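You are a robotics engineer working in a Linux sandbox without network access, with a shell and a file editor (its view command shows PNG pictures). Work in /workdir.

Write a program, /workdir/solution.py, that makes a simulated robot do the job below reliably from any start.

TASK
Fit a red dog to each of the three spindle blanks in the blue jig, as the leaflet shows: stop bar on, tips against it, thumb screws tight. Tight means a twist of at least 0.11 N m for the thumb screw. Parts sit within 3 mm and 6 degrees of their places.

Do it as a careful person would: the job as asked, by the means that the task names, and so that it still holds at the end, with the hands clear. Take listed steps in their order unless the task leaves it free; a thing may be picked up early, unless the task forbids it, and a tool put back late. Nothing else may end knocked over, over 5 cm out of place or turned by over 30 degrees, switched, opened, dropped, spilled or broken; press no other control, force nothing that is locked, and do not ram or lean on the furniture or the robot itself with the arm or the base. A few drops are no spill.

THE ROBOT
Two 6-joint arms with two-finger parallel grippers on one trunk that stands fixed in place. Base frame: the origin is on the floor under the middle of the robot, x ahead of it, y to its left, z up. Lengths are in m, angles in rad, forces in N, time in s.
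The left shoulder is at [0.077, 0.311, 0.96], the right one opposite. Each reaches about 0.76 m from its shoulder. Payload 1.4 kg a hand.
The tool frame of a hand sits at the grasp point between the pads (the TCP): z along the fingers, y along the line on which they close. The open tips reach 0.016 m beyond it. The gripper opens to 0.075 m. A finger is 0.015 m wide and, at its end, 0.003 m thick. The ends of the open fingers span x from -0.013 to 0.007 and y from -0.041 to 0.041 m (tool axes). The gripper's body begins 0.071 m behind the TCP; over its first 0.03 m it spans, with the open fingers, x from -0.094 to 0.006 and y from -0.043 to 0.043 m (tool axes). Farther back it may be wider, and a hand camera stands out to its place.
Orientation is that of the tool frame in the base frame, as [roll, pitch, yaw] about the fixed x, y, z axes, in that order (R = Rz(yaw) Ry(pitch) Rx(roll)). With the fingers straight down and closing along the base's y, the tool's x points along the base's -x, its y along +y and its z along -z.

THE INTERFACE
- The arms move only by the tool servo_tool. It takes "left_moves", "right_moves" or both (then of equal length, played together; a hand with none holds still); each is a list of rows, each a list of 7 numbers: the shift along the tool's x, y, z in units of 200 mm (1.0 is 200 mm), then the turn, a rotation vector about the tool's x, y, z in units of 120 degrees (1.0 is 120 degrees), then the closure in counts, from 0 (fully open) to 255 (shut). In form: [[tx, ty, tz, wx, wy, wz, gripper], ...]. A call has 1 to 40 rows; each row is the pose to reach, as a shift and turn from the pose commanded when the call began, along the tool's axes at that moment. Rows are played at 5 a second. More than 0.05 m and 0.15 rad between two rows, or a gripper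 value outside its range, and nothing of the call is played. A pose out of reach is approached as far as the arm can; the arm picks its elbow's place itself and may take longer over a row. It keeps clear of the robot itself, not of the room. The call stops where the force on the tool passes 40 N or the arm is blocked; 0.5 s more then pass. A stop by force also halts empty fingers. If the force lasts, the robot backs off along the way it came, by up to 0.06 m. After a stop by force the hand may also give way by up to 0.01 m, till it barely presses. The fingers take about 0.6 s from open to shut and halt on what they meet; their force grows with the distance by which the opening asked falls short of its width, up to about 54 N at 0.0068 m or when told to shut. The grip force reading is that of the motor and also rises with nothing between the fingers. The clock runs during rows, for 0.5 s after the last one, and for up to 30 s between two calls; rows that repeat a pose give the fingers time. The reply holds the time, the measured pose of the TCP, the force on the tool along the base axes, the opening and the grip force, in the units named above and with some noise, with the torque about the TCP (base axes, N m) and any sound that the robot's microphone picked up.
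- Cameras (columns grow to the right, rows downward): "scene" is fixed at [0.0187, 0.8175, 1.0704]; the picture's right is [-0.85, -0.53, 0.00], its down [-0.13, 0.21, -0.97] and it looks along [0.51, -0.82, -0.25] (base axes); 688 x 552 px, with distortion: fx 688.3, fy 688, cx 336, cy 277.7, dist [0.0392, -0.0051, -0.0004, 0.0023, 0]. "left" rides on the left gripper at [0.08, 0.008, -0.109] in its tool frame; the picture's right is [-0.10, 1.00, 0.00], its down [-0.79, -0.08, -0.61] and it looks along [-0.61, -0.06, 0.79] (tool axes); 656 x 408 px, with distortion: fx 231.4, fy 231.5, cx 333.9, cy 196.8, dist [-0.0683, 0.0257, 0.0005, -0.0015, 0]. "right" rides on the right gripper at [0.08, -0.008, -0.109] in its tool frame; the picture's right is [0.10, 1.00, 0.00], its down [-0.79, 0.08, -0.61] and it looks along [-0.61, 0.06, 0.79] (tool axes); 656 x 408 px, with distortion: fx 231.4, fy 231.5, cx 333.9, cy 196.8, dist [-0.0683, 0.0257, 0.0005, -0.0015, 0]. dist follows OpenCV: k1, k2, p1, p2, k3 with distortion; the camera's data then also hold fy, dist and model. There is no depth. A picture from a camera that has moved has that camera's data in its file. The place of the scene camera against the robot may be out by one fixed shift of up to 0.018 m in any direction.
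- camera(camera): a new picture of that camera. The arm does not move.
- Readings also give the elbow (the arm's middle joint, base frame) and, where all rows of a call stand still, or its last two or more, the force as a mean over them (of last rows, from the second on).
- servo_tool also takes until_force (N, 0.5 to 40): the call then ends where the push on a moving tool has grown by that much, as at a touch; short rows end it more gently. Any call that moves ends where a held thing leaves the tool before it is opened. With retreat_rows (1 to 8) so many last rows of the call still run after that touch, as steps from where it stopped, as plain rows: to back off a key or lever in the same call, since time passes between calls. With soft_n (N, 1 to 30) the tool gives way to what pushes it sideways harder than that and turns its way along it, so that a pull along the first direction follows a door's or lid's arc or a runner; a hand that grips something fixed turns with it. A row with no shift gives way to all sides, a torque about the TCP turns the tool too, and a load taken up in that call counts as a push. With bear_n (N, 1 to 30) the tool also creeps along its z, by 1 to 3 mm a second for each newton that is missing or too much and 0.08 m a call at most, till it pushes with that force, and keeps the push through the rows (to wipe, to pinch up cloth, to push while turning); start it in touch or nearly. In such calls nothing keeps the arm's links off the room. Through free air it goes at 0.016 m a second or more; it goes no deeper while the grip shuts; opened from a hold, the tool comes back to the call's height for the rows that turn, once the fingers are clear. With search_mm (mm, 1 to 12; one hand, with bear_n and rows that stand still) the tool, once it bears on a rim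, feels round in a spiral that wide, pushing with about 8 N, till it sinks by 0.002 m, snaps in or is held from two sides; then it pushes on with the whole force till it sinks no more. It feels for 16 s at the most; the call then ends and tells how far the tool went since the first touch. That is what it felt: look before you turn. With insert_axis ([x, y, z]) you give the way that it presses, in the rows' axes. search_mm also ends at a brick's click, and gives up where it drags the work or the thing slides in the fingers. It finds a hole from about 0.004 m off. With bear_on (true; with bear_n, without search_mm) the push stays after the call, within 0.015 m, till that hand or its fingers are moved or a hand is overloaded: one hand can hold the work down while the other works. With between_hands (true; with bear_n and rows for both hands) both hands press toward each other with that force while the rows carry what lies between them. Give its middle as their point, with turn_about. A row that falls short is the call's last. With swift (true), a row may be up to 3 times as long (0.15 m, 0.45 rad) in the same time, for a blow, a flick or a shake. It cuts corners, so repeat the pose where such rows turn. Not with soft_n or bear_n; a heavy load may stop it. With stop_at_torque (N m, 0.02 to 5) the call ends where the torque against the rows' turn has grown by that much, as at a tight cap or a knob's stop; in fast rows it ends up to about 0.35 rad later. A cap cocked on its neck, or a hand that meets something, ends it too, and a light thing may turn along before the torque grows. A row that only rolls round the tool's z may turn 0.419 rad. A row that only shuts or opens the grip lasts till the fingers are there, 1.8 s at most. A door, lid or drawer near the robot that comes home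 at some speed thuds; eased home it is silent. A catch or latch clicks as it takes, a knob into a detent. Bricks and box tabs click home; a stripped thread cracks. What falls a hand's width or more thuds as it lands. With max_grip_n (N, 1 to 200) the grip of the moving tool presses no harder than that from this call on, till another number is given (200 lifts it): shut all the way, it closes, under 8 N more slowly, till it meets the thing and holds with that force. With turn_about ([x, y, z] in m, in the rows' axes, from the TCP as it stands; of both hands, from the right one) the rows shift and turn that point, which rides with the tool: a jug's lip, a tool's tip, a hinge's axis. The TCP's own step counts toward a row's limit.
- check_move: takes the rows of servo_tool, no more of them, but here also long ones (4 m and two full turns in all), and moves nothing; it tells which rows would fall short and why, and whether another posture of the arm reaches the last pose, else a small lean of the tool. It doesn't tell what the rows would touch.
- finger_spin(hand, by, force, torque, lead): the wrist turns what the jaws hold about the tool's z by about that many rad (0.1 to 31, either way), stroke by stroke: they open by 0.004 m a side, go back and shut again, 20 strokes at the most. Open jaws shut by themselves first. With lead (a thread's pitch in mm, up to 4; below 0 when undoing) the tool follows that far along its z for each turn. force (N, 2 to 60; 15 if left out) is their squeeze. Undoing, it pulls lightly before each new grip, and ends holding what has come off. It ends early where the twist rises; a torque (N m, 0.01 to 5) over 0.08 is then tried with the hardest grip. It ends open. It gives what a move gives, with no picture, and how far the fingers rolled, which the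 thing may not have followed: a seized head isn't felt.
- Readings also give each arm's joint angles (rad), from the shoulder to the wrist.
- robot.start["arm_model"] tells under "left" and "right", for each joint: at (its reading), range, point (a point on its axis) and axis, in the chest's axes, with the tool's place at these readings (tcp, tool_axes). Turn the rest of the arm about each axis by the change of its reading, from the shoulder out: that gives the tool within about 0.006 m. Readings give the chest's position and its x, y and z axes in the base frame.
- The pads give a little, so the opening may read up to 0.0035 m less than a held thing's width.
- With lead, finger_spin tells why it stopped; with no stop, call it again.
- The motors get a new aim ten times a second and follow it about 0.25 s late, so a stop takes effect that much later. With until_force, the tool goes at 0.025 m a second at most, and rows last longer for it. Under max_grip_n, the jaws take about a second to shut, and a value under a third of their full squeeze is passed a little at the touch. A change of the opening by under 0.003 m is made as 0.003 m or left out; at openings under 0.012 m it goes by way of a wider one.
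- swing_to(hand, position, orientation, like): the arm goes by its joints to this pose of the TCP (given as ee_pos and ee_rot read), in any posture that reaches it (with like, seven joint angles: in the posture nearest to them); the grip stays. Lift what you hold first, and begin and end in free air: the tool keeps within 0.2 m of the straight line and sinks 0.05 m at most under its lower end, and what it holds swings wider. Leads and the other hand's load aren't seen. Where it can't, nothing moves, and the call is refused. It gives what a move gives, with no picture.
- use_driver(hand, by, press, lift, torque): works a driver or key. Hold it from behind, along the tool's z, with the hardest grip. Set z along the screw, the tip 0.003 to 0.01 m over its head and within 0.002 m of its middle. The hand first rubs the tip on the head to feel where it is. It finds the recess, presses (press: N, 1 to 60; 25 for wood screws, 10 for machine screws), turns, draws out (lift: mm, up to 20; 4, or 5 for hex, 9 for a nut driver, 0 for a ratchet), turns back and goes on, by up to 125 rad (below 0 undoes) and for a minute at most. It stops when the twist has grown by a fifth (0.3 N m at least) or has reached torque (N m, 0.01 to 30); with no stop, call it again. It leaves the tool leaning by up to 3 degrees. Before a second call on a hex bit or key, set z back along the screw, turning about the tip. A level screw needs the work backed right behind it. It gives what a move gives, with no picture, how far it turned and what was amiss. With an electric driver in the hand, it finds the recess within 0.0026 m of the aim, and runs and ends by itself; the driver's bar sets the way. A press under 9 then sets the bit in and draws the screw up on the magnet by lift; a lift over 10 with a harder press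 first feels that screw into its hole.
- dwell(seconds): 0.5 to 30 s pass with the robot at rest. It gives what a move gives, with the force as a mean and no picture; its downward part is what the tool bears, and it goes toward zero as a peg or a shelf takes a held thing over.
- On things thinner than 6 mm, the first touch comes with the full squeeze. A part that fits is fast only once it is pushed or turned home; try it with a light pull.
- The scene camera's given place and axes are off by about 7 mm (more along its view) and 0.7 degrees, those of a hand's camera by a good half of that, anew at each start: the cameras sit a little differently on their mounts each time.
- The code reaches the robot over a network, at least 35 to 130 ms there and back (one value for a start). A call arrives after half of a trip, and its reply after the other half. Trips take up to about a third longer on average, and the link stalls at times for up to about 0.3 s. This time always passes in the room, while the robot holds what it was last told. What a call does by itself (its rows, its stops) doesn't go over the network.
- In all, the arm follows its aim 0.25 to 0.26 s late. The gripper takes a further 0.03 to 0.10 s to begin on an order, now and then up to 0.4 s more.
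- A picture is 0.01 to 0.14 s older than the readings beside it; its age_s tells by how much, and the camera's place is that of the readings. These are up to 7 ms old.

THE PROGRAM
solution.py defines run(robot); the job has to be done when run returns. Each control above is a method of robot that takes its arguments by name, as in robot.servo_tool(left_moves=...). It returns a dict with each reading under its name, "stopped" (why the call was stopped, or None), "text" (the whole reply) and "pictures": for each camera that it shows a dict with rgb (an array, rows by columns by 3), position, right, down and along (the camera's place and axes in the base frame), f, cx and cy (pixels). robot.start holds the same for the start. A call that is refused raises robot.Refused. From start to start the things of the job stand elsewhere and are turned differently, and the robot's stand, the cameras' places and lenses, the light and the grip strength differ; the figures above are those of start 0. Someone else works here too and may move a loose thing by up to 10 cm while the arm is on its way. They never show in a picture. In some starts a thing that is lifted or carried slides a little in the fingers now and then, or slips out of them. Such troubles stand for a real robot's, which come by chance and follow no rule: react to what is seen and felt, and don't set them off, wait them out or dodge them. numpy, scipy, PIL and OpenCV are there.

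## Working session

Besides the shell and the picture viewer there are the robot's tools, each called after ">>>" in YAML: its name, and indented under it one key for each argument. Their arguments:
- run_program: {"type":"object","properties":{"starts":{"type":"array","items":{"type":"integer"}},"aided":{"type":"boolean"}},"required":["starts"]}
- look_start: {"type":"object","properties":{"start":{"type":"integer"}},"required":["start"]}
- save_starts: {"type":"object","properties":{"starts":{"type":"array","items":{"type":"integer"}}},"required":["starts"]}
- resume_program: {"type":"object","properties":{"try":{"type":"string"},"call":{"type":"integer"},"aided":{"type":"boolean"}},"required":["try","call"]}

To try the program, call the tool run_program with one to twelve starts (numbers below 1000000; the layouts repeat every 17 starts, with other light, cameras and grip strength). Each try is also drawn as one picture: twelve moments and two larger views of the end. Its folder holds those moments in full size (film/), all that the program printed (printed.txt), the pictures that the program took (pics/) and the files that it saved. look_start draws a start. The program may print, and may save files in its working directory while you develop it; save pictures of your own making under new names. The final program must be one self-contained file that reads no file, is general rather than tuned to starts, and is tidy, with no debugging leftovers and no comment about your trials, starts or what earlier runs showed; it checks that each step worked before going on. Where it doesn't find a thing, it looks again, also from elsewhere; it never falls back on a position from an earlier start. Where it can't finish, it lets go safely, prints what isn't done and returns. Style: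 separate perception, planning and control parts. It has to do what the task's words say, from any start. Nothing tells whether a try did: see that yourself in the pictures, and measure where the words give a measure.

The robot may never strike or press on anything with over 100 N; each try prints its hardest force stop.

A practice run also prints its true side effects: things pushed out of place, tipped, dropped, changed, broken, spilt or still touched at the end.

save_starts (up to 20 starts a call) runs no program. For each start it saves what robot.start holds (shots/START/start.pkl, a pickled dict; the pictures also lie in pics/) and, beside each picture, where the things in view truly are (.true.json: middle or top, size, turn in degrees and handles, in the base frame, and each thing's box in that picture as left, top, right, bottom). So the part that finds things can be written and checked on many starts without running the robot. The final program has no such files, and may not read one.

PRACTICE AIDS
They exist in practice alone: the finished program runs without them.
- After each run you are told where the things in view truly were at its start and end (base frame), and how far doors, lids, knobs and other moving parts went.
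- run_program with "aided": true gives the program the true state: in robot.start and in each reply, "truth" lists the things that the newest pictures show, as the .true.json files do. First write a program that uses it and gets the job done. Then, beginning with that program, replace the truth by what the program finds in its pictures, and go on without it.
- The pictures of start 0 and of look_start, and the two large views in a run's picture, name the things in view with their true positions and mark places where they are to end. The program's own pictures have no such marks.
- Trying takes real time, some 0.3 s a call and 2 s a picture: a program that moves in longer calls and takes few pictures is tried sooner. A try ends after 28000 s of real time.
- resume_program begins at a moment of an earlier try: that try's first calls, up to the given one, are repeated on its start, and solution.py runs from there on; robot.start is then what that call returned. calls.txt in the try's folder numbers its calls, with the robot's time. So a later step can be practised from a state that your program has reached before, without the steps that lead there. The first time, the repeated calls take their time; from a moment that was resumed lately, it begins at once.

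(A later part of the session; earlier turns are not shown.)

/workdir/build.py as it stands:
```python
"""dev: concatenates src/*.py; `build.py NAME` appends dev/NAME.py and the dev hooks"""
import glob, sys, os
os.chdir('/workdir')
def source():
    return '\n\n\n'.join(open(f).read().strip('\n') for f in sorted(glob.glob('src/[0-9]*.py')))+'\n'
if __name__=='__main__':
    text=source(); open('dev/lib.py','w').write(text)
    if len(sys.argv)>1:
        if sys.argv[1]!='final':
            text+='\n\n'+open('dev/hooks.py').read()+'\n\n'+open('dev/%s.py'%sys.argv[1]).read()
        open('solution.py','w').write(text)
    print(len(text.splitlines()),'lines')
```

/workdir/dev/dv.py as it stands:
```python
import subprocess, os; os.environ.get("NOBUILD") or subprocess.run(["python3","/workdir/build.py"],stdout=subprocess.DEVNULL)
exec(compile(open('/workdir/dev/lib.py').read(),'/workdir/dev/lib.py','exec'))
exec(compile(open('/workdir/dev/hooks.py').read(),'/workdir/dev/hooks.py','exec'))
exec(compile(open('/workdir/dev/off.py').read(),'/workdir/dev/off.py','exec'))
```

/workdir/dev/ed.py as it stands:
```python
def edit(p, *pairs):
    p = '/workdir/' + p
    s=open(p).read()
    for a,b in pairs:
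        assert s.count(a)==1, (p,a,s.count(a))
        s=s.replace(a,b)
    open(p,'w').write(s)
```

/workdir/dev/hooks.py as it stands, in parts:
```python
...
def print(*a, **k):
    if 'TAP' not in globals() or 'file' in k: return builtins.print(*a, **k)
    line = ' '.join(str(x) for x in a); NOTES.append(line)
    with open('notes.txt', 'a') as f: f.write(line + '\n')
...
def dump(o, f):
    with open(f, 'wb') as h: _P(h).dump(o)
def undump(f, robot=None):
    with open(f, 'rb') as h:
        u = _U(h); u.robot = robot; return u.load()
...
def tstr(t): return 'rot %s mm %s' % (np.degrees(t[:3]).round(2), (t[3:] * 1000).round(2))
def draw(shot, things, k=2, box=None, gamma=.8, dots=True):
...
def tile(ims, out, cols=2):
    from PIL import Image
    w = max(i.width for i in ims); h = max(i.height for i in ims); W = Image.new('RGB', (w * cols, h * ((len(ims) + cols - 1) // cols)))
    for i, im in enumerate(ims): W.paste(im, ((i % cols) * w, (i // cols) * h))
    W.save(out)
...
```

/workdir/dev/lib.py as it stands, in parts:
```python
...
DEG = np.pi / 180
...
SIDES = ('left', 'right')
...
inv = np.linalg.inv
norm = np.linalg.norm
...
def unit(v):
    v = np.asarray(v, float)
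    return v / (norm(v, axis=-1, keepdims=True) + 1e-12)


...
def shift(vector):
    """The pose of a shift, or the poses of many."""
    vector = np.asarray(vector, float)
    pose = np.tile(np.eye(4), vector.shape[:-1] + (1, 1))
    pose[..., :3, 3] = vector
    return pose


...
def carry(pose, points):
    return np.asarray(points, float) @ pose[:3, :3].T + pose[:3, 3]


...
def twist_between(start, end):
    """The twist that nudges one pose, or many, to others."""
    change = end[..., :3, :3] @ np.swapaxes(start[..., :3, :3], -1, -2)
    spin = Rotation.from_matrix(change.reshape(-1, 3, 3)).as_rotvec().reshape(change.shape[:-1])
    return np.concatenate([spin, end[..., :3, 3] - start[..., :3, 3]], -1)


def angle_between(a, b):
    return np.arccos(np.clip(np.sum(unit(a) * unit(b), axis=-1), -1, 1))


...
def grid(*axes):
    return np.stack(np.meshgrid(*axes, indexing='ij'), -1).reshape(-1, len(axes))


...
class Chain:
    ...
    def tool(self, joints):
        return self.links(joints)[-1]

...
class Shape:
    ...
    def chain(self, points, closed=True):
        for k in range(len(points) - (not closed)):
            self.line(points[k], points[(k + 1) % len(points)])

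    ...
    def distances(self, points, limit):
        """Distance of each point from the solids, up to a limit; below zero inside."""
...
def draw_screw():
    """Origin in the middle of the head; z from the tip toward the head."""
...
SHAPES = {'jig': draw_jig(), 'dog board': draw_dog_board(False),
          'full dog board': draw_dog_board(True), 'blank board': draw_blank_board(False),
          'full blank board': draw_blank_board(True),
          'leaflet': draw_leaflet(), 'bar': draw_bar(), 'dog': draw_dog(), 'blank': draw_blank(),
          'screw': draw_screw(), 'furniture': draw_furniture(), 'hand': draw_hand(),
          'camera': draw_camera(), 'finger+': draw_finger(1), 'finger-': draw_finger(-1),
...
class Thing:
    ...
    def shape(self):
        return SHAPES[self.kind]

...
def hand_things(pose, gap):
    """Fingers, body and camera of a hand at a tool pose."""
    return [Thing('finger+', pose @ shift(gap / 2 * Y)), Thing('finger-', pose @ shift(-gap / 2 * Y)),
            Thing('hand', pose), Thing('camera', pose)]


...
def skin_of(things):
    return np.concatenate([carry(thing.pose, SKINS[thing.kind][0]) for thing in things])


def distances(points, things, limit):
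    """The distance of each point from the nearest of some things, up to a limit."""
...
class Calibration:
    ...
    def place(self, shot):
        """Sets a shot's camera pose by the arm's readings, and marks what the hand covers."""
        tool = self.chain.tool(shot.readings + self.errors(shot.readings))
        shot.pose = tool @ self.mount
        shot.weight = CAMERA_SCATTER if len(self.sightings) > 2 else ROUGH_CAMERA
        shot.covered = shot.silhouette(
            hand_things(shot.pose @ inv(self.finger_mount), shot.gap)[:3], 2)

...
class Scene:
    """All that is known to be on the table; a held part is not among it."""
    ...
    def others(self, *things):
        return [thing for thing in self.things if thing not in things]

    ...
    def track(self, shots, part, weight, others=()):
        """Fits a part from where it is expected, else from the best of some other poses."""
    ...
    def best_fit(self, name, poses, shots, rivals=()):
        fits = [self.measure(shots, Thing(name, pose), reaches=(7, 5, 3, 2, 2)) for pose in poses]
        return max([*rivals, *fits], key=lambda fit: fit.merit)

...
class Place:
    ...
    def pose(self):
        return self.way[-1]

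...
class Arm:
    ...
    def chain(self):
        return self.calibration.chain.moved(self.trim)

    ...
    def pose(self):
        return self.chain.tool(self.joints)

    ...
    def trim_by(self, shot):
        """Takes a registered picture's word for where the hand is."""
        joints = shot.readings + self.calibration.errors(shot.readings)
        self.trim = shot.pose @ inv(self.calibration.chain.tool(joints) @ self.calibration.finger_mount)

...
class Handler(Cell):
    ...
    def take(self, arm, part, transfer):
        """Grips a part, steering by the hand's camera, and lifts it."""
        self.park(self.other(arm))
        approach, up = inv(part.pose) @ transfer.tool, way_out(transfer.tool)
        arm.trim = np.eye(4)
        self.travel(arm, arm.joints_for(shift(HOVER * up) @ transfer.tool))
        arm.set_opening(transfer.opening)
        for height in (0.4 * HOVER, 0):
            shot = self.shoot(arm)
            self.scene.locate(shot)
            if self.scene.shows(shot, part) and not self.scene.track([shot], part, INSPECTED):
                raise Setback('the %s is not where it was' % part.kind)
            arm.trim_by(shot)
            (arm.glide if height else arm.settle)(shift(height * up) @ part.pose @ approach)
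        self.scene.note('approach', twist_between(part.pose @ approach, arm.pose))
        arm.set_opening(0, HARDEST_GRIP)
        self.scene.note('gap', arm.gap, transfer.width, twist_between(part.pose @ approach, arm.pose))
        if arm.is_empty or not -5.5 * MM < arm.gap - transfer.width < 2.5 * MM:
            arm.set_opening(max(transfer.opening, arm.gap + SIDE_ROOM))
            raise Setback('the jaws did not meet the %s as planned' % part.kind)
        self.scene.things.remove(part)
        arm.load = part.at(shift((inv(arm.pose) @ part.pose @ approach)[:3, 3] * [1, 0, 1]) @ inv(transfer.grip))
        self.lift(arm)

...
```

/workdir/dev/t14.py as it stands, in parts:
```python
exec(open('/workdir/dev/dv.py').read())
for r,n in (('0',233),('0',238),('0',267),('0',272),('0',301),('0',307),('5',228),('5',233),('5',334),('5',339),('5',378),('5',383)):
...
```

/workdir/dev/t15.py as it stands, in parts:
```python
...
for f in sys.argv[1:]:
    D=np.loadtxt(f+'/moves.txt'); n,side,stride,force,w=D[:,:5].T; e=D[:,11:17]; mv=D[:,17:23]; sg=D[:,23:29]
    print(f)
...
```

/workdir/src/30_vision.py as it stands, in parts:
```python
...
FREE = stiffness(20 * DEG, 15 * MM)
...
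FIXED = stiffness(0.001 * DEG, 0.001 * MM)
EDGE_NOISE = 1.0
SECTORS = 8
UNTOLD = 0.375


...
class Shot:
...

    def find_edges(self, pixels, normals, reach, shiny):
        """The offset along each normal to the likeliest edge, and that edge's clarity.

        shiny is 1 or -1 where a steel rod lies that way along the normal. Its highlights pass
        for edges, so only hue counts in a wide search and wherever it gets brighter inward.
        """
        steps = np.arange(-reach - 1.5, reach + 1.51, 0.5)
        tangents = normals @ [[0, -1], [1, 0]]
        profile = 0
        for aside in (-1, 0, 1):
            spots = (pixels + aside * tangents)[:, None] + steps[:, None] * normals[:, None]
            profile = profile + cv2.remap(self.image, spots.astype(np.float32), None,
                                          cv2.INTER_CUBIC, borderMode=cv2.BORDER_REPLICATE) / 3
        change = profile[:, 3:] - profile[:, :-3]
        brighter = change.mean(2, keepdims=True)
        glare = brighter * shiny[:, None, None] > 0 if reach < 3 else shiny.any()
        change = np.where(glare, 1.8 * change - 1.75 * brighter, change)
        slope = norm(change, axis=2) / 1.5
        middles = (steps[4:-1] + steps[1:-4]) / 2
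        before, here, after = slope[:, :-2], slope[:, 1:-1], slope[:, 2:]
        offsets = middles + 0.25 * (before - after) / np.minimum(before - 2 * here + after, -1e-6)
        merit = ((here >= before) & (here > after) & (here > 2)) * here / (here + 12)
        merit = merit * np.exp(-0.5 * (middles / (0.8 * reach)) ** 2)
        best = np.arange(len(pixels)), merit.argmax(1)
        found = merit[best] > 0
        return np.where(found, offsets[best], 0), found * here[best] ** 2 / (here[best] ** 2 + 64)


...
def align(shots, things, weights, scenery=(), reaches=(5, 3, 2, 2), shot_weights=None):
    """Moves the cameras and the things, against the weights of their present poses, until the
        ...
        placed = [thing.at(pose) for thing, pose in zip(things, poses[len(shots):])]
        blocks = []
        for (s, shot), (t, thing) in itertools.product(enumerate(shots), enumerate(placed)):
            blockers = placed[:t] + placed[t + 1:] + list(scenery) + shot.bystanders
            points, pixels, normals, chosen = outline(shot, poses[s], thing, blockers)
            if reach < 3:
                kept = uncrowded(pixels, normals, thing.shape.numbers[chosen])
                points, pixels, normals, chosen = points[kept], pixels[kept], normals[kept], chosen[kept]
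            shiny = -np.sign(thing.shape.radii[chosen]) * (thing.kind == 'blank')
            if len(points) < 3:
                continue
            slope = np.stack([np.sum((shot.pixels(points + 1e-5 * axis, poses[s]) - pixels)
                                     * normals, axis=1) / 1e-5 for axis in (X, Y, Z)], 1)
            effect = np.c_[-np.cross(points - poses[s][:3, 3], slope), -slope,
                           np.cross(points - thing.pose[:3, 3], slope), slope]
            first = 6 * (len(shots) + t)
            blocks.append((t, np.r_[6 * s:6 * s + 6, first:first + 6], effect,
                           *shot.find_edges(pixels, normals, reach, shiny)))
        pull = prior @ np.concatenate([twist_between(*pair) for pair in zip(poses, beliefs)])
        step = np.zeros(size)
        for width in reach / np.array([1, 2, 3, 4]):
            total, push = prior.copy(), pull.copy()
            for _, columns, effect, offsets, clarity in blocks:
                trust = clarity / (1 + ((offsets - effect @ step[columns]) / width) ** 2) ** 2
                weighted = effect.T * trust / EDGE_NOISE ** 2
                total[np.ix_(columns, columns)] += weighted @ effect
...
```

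View /tmp/a.png

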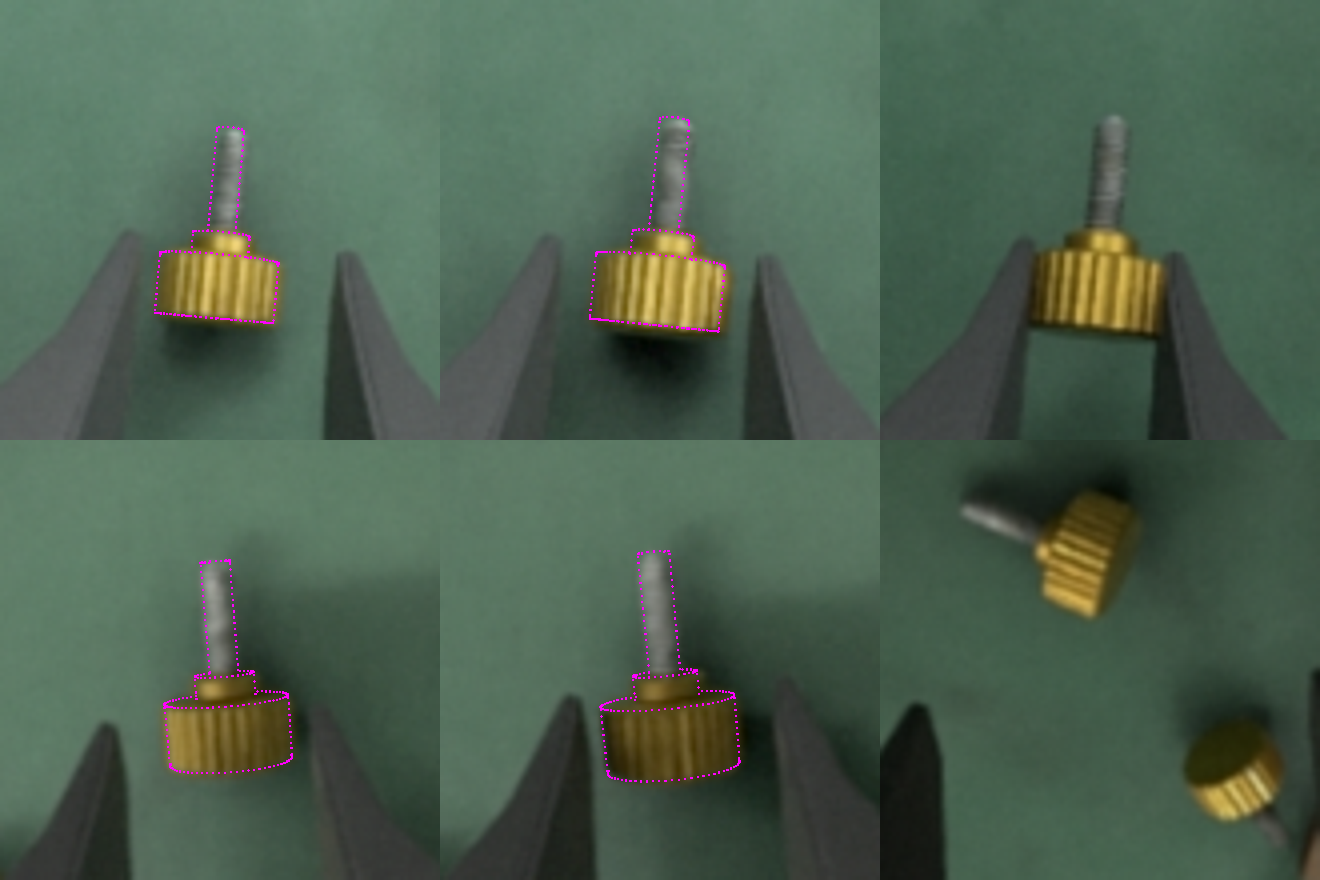

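```bash
cd /workdir; cat > /tmp/t3.py <<'E'
exec(open('/workdir/dev/dv.py').read())
import glob
Scene.note=lambda s,*a:None
for d in sorted(glob.glob('/workdir/runs/03[34]_*')):
    if not os.path.exists(d+'/notes.txt'): continue
    job=undump(sorted(glob.glob(d+'/ck_*finding*'))[0]); M=np.loadtxt(d+'/moves.txt')
    trs=sorted(int(f.split('tr_')[1][:-4]) for f in glob.glob(d+'/tr_*.pkl'))
    for l in open(d+'/notes.txt'):
        if ' approach ' not in l: continue
        n=int(l.split()[0][1:]); m=max(t for t in trs if t<n)
        if n-m>14: continue
        sc,shots,part,a,k=undump(d+'/tr_%03d.pkl'%m)
        if part.kind!='screw': continue
        s=shots[0]; sc.track(shots,part,*a,**k); arm=job.arms[SIDES.index(s.side)]; arm.trim_by(s)
        r=M[M[:,0]<=n][-1]; err=r[11:17]; tool=arm.chain.tool(r[5:11]+err)
        gap=s.gap; pts=skin_of(hand_things(tool,gap)[:2]); low=pts[:,2].min()-.74
        box=carry(tool,grid((-.013,.007),(-gap/2-.003,gap/2+.003),[.016]))[:,2].min()-.74
        room=distances(skin_of(hand_things(tool,gap)),sc.others(part),.03).min()
        print(d[-11:],n,s.side,'z %.1f pitch %.0f'%(part.pose[2,3]*1e3,angle_between(part.pose[:3,2],Z)/DEG),'tilt x %.0f y %.0f'%(np.arcsin(tool[2,0])/DEG,np.arcsin(tool[2,1])/DEG),'low %.1f box %.1f other %.1f'%(low*1e3,box*1e3,room*1e3),'dz %.1f J4 %.0f'%(r[31]*1e3,err[3]*1e3),flush=True)
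E
python3 /tmp/t3.py
```

```text
034_start10 431 left z 762.9 pitch 70 tilt x -40 y -2 low 13.3 box 13.2 other 2.5 dz -0.0 J4 -2
034_start10 622 left z 759.6 pitch 69 tilt x -45 y 16 low 38.5 box 38.4 other -0.5 dz 29.8 J4 49
034_start10 652 left z 759.1 pitch 70 tilt x -22 y -9 low 17.8 box 17.8 other 0.9 dz 5.8 J4 15
034_start10 684 left z 753.7 pitch 89 tilt x 36 y 0 low 11.7 box 5.8 other 30.0 dz 7.4 J4 26
034_start10 922 right z 751.8 pitch 90 tilt x -42 y -4 low 2.7 box 2.6 other 9.1 dz -0.7 J4 -2
034_start10 955 left z 751.6 pitch 89 tilt x 36 y -0 low 4.5 box -1.3 other 30.0 dz 2.1 J4 7
034_start10 987 left z 745.4 pitch 90 tilt x 36 y 0 low 3.5 box -2.5 other 15.2 dz 6.1 J4 24
034_start10 1019 left z 750.0 pitch 90 tilt x -24 y -0 low 0.8 box 0.7 other 30.0 dz -0.5 J4 5
/034_start4 412 right z 752.3 pitch 96 tilt x -47 y 12 low 2.5 box 2.4 other 3.2 dz 1.0 J4 -2
/034_start4 444 right z 748.6 pitch 93 tilt x 39 y 0 low 8.1 box 1.8 other 30.0 dz 7.6 J4 26
/034_start4 476 right z 747.9 pitch 68 tilt x 2 y 0 low 0.7 box 0.3 other 30.0 dz 1.9 J4 7
/034_start4 500 right z 751.9 pitch 90 tilt x -42 y 0 low 2.3 box 2.1 other 30.0 dz -0.7 J4 2
/034_start4 540 right z 752.5 pitch 69 tilt x 33 y -0 low 4.2 box -1.3 other 30.0 dz 1.3 J4 4
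/034_start4 572 right z 746.3 pitch 178 tilt x -56 y -0 low 21.9 box 21.7 other 30.0 dz 0.4 J4 6
/034_start4 613 left z 752.2 pitch 89 tilt x 22 y -6 low 6.9 box 3.1 other 5.0 dz 4.5 J4 15
/034_start4 652 right z 751.8 pitch 91 tilt x 25 y -0 low 3.1 box -1.1 other 16.7 dz 1.0 J4 13
/034_start4 831 left z 752.8 pitch 73 tilt x 13 y 2 low 3.2 box 1.0 other 15.5 dz 0.5 J4 -0
/034_start4 1017 left z 752.0 pitch 90 tilt x -30 y -0 low 2.4 box 2.3 other 5.5 dz -0.6 J4 6
/034_start6 428 left z 751.8 pitch 91 tilt x 24 y -6 low 4.3 box 0.3 other 4.5 dz 2.5 J4 2
/034_start6 460 left z 753.4 pitch 88 tilt x 28 y -0 low 4.4 box -0.3 other 30.0 dz 0.7 J4 -0
/034_start6 670 left z 751.6 pitch 88 tilt x 22 y 0 low 1.7 box -2.1 other 9.2 dz -0.3 J4 4
/034_start6 840 left z 761.9 pitch 92 tilt x -13 y 6 low 15.6 box 15.6 other 3.4 dz -1.6 J4 2
/034_start6 872 left z 752.2 pitch 90 tilt x 36 y -0 low 3.7 box -2.1 other 30.0 dz 0.9 J4 4
/034_start7 404 left z 762.2 pitch 69 tilt x 9 y -9 low 13.2 box 11.6 other 3.2 dz 2.1 J4 18
/034_start7 436 left z 740.3 pitch 91 tilt x 38 y -0 low 7.7 box 1.6 other 30.0 dz 16.8 J4 39
/034_start7 468 left z 754.5 pitch 69 tilt x 4 y 1 low 4.5 box 3.9 other 30.0 dz 1.4 J4 9
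/034_start7 712 left z 741.5 pitch 179 tilt x 41 y 1 low 16.4 box 9.8 other 6.3 dz -0.5 J4 3
/034_start7 743 left z 746.4 pitch 179 tilt x 48 y -1 low 10.3 box 15.4 other 12.6 dz 1.0 J4 8
/034_start7 776 right z 752.1 pitch 88 tilt x 34 y 0 low 3.6 box -2.0 other 25.5 dz 0.9 J4 -1
/034_start7 962 left z 751.8 pitch 90 tilt x -35 y 12 low 2.2 box 2.2 other 2.8 dz 1.1 J4 6
/034_start7 994 left z 748.1 pitch 69 tilt x 34 y -1 low 3.7 box -1.9 other 30.0 dz 5.2 J4 32
/034_start9 543 left z 751.5 pitch 88 tilt x 28 y -0 low 4.5 box -0.2 other 8.1 dz 1.2 J4 2
/034_start9 715 left z 751.8 pitch 94 tilt x -40 y 0 low 3.1 box 3.0 other 30.0 dz 0.4 J4 5
/034_start9 883 left z 752.1 pitch 90 tilt x -24 y -0 low 4.1 box 4.0 other 18.0 dz 0.8 J4 -3
/034_start9 915 left z 748.8 pitch 68 tilt x 35 y -1 low 13.4 box 7.7 other 30.0 dz 14.1 J4 35
/034_start9 947 left z 753.4 pitch 89 tilt x -47 y -0 low 3.9 box 3.8 other 30.0 dz 1.3 J4 9
/034_start9 1026 left z 752.2 pitch 90 tilt x 37 y -1 low 6.6 box 0.6 other 30.0 dz 3.8 J4 20
/034_start9 1054 left z 752.5 pitch 70 tilt x -10 y 1 low 2.5 box 2.5 other 30.0 dz 0.3 J4 3
```

```bash
cd /workdir; python3 -c "
import json,glob
for t in json.load(open(sorted(glob.glob('shots/*/pics/*.true.json'))[0])).get('things',[]) if isinstance(json.load(open(sorted(glob.glob('shots/*/pics/*.true.json'))[0])),dict) else json.load(open(sorted(glob.glob('shots/*/pics/*.true.json'))[0])):
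    if 'screw' in t['name']: print(t)
"; cat > /tmp/e1.py <<'E'
exec(open('/workdir/dev/ed.py').read())
edit('src/30_vision.py',
("def find_edges(self, pixels, normals, reach, shiny):","def find_edges(self, pixels, normals, reach, shiny, knurled):"),
('''wherever it gets brighter inward.
''','''wherever it gets brighter inward.
        On a knurled flank the grooves do, so changes of shade count for little.
'''),
('''        slope = norm(change, axis=2) / 1.5
''','''        hue = unit(profile[knurled, 3:] + profile[knurled, :-3])
        change[knurled] = 1.8 * change[knurled] - KN * hue * np.sum(change[knurled] * hue, axis=2, keepdims=True)
        slope = norm(change, axis=2) / 1.5
'''),
('''(thing.kind == 'blank')
''','''(thing.kind == 'blank')
            knurled = (np.abs(thing.shape.radii[chosen]) > 0.01) & (thing.kind == 'screw') & (KN > 0)
'''),
("reach, shiny)))","reach, shiny, knurled)))"),("SECTORS = 8\n","SECTORS = 8\nKN = 1.75\n"))
E
python3 /tmp/e1.py; cat > /tmp/t3.py <<'E'
exec(open('/workdir/dev/dv.py').read())
import glob
Scene.note=lambda s,*a:None
data=[]
for f in sorted(glob.glob('/workdir/runs/034_*/adopt_*.pkl')):
    if 'start8' in f or '_064_' in f: continue
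    sc,(name,poses,shots),kw=undump(f)
    if name!='screw' or len(shots)<2: continue
    a=sc.best_fit(name,poses,shots)
    if a.pose[2,3]<.756 and abs(a.pose[2,2])<.5 and a.quality>.6: data.append((sc,shots,a.pose))
dump(data,'/tmp/scr.pkl'); print(len(data))
E
python3 /tmp/t3.py; cat > /tmp/t4.py <<'E'
exec(open('/workdir/dev/dv.py').read())
data=undump('/tmp/scr.pkl')
for KN,HEAD_RADIUS in ((0,10.9),(1.75,10.9),(1.5,10.9),(1.75,11.1),(1.75,11.3)):
    SHAPES['screw']=draw_screw(); E=[];Q=[];Z2=[]
    for sc,shots,pose in data:
        f=align(shots,[Thing('screw',pose)],[FREE],sc.things,(3,2,2)); p=f.poses[-1]; Q.append(f.match[0]); Z2.append(skin_of([Thing('screw',p)])[:,2].min()-.74)
        for s,cam in zip(shots,f.poses):
            keep=s.pose; s.pose=cam; ray=unit(p[:3,3]-s.eye)
            for d in (-.006,0,.006):
                g=align([s],[Thing('screw',shift(d*ray)@p)],[FREE],sc.things,(3,3,2,2),[FIXED]); E.append((g.poses[-1]-p)[:3,3]@ray)
            s.pose=keep
    E=np.array(E).reshape(-1,3)*1e3; print(KN,HEAD_RADIUS,'depth err mean',E.mean(0),'sd',E.std(0),'match %.3f'%np.mean(Q),'low %.2f +- %.2f'%(np.mean(Z2)*1e3,np.std(Z2)*1e3))
E
python3 /tmp/t4.py
```

```text
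{'name': 'thumb screw', 'centre': [0.421, 0.458, 0.751], 'size': [0.022, 0.022, 0.035], 'yaw': 104.0, 'tilt': 90, 'foot_top_z': [0.737, 0.765], 'box': [341, 171, 354, 190]}
{'name': 'thumb screw', 'centre': [0.38, 0.369, 0.751], 'size': [0.022, 0.022, 0.035], 'yaw': -44.0, 'tilt': 90, 'foot_top_z': [0.737, 0.765], 'box': [285, 148, 305, 166]}
{'name': 'thumb screw', 'centre': [0.383, 0.175, 0.751], 'size': [0.022, 0.022, 0.035], 'yaw': -163.0, 'tilt': 90, 'foot_top_z': [0.738, 0.764], 'box': [189, 152, 209, 166]}
31
0 10.9 depth err mean [-0.5  -0.15  0.82] sd [1.65 1.44 2.02] match 0.747 low 0.67 +- 0.81
1.75 10.9 depth err mean [-0.68 -0.24  0.39] sd [1.76 1.51 1.53] match 0.735 low 0.73 +- 0.88
1.5 10.9 depth err mean [-0.77 -0.38  0.2 ] sd [1.72 1.58 1.66] match 0.734 low 0.72 +- 0.89
1.75 11.1 depth err mean [0.07 0.44 0.95] sd [1.66 1.51 1.56] match 0.734 low 0.49 +- 0.72
1.75 11.3 depth err mean [0.72 1.13 1.71] sd [1.86 1.62 1.94] match 0.735 low 0.29 +- 0.68
```

```bash
cd /workdir; cat > /tmp/t3.py <<'E'
exec(open('/workdir/dev/dv.py').read())
import glob
Scene.note=lambda s,*a:None
HEAD_RADIUS=11.0; SHAPES['screw']=draw_screw(); ims=[]
for st,n in ((7,436),(10,987),(10,684),(9,915),(4,444),(7,994),(9,1026),(4,613)):
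    d='/workdir/runs/034_start%d'%st
    job=undump(sorted(glob.glob(d+'/ck_*finding*'))[0])
    trs=sorted(int(f.split('tr_')[1][:-4]) for f in glob.glob(d+'/tr_*.pkl'))
    for m in [t for t in trs if t<n][-2:]:
        out=[]
        for KN in (0,1.75):
            sc,shots,part,a,k=undump(d+'/tr_%03d.pkl'%m); s=shots[0]; z0=part.pose[2,3]; loc=s.pose.copy(); sd=np.sqrt(np.diag(inv(s.weight)))*[57,57,57,1e3,1e3,1e3]
            sc.track(shots,part,*a,**k); out.append(part.pose[2,3]*1e3)
        s2=copy.copy(s); job.arms[SIDES.index(s.side)].calibration.place(s2)
        print(st,m,'z0 %.1f'%(z0*1e3),np.array(out),'locate-cal',tstr(twist_between(s2.pose,loc)),'sd',sd[3:],flush=True)
    s.pose=loc; ims.append(draw(s,sc.things,.8))
tile(ims,'/tmp/a.png',3)
E
python3 /tmp/t3.py
```

```text
7 422 z0 751.8 [746.   751.73] locate-cal rot [0.02 0.14 0.04] mm [-0.59  0.08 -0.3 ] sd [1.97 2.24 2.55]
7 424 z0 746.1 [747.68 746.1 ] locate-cal rot [0.4  0.55 0.36] mm [ 5.01 -8.37  3.57] sd [1.89 2.31 2.64]
10 973 z0 751.3 [745.23 750.91] locate-cal rot [ 0.32  0.15 -0.2 ] mm [1.51 0.48 0.11] sd [0.23 0.26 0.25]
10 975 z0 745.2 [745.44 745.39] locate-cal rot [ 0.34  0.19 -0.29] mm [2.38 0.8  0.09] sd [0.35 0.25 0.28]
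10 670 z0 751.5 [751.7  751.99] locate-cal rot [0.03 0.01 0.08] mm [ 2.05  6.36 13.88] sd [2.21 2.13 2.72]
10 672 z0 751.7 [753.65 753.74] locate-cal rot [ 0.39  0.16 -0.02] mm [ 3.71  5.5  10.77] sd [3. 3. 3.]
9 901 z0 753.0 [753.04 753.  ] locate-cal rot [-0.12 -0.21  0.02] mm [ 1.09 -0.49  0.82] sd [2.24 2.07 2.7 ]
9 903 z0 753.1 [748.77 748.81] locate-cal rot [0.5  0.25 0.26] mm [-3.32  0.47 11.62] sd [2.26 2.08 2.66]
4 430 z0 750.3 [749.7  749.79] locate-cal rot [-0.01  0.34  0.04] mm [ 1.02  0.41 -1.5 ] sd [0.78 0.61 0.55]
4 432 z0 749.8 [745.35 745.52] locate-cal rot [ 0.09  0.71 -0.04] mm [ 1.72  0.65 -0.45] sd [0.93 0.65 0.76]
7 980 z0 751.8 [747.77 751.67] locate-cal rot [-0.03  0.24 -0.25] mm [ 0.75  0.4  -1.49] sd [0.5  0.27 0.3 ]
7 982 z0 747.9 [748.11 748.08] locate-cal rot [ 0.01  0.49 -0.21] mm [ 1.12  0.36 -1.01] sd [0.63 0.34 0.39]
9 1012 z0 752.0 [747.83 751.91] locate-cal rot [ 0.29  0.22 -0.03] mm [ 1.16  0.14 -0.33] sd [0.9  0.53 0.68]
9 1014 z0 752.0 [752.21 752.37] locate-cal rot [ 0.4   0.65 -0.04] mm [1.74 0.49 1.01] sd [1.09 0.58 0.86]
4 599 z0 752.0 [751.98 751.96] locate-cal rot [-0.39 -0.03  0.12] mm [ 1.3   0.08 -0.87] sd [0.34 0.26 0.28]
4 601 z0 752.1 [752.11 751.67] locate-cal rot [-0.28 -0.21  0.17] mm [ 0.89  0.46 -1.04] sd [0.38 0.25 0.28]
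```

View /tmp/a.png

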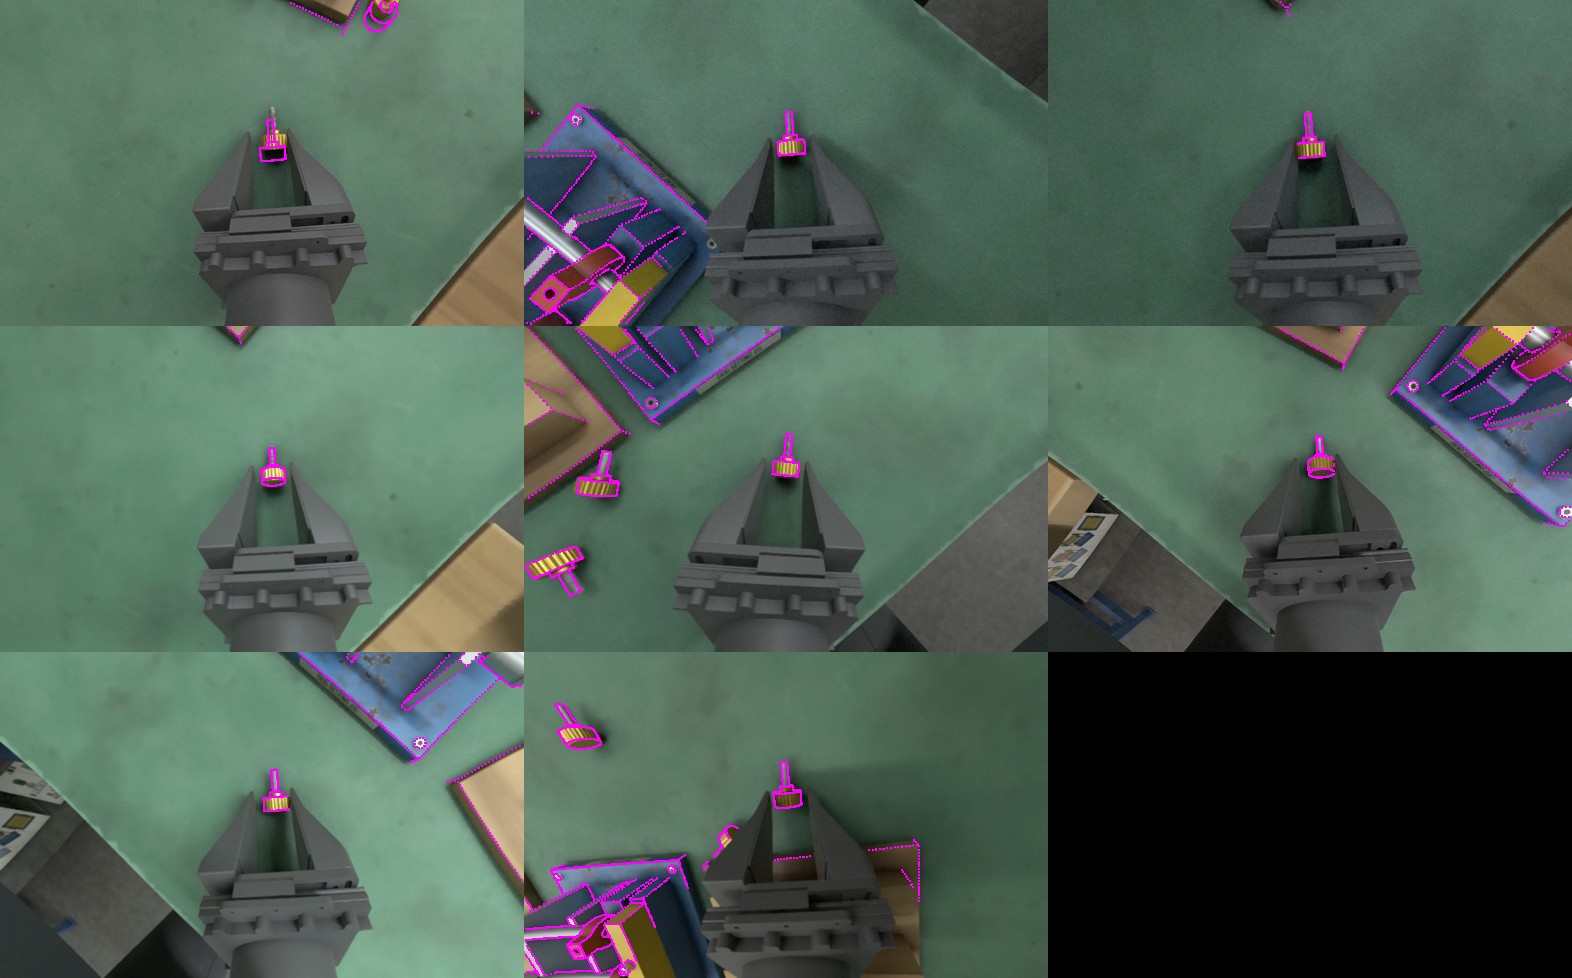

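```bash
cd /workdir; ls; wc -l src/*.py; ls dev; ls runs | tail -20; free -m
```

```text
backup
build.py
data
dev
dump_truth.py
par.sh
pics
runs
shots
solution.py
src
start0
    28 src/00_head.py
   148 src/10_geometry.py
   405 src/20_models.py
   300 src/30_vision.py
   115 src/35_calibration.py
   407 src/40_scene.py
   127 src/50_paths.py
   416 src/55_grips.py
   188 src/60_control.py
   112 src/70_cell.py
   190 src/75_handling.py
   181 src/80_fitting.py
   131 src/90_job.py
  2748 total
__pycache__
cam.py
dv.py
ed.py
explore.py
fitblank.py
fitdog.py
fitfing.py
fitjig.py
hooks.py
jigs.pkl
kin.py
kinerr.py
kp.py
lib.py
load.py
models0.py
mont.py
off.py
resume.txt
summ.py
t1.py
t10.py
t11.py
t12.py
t13.py
t14.py
t15.py
t2.py
t3.py
t4.py
t5.py
t6.py
t7.py
t8.py
t9.py
vis0.py
x_all.py
x_bar.py
x_ctl.py
x_ctl2.py
x_dog.py
x_id.py
x_ins.py
x_kick.py
x_rad.py
x_scr.py
x_scr2.py
x_scr3.py
x_settle.py
x_survey.py
zoom.py
025_start0
026_start0
026_start5
027_start5
028_start5
029_start5
030_start0
030_start5
031_start5
032_start5
033_start0
033_start1
033_start2
033_start3
034_start10
034_start4
034_start6
034_start7
034_start8
034_start9
               total        used        free      shared  buff/cache   available
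Mem:            3984         351        3407          13         463        3633
Swap:              0           0           0
```

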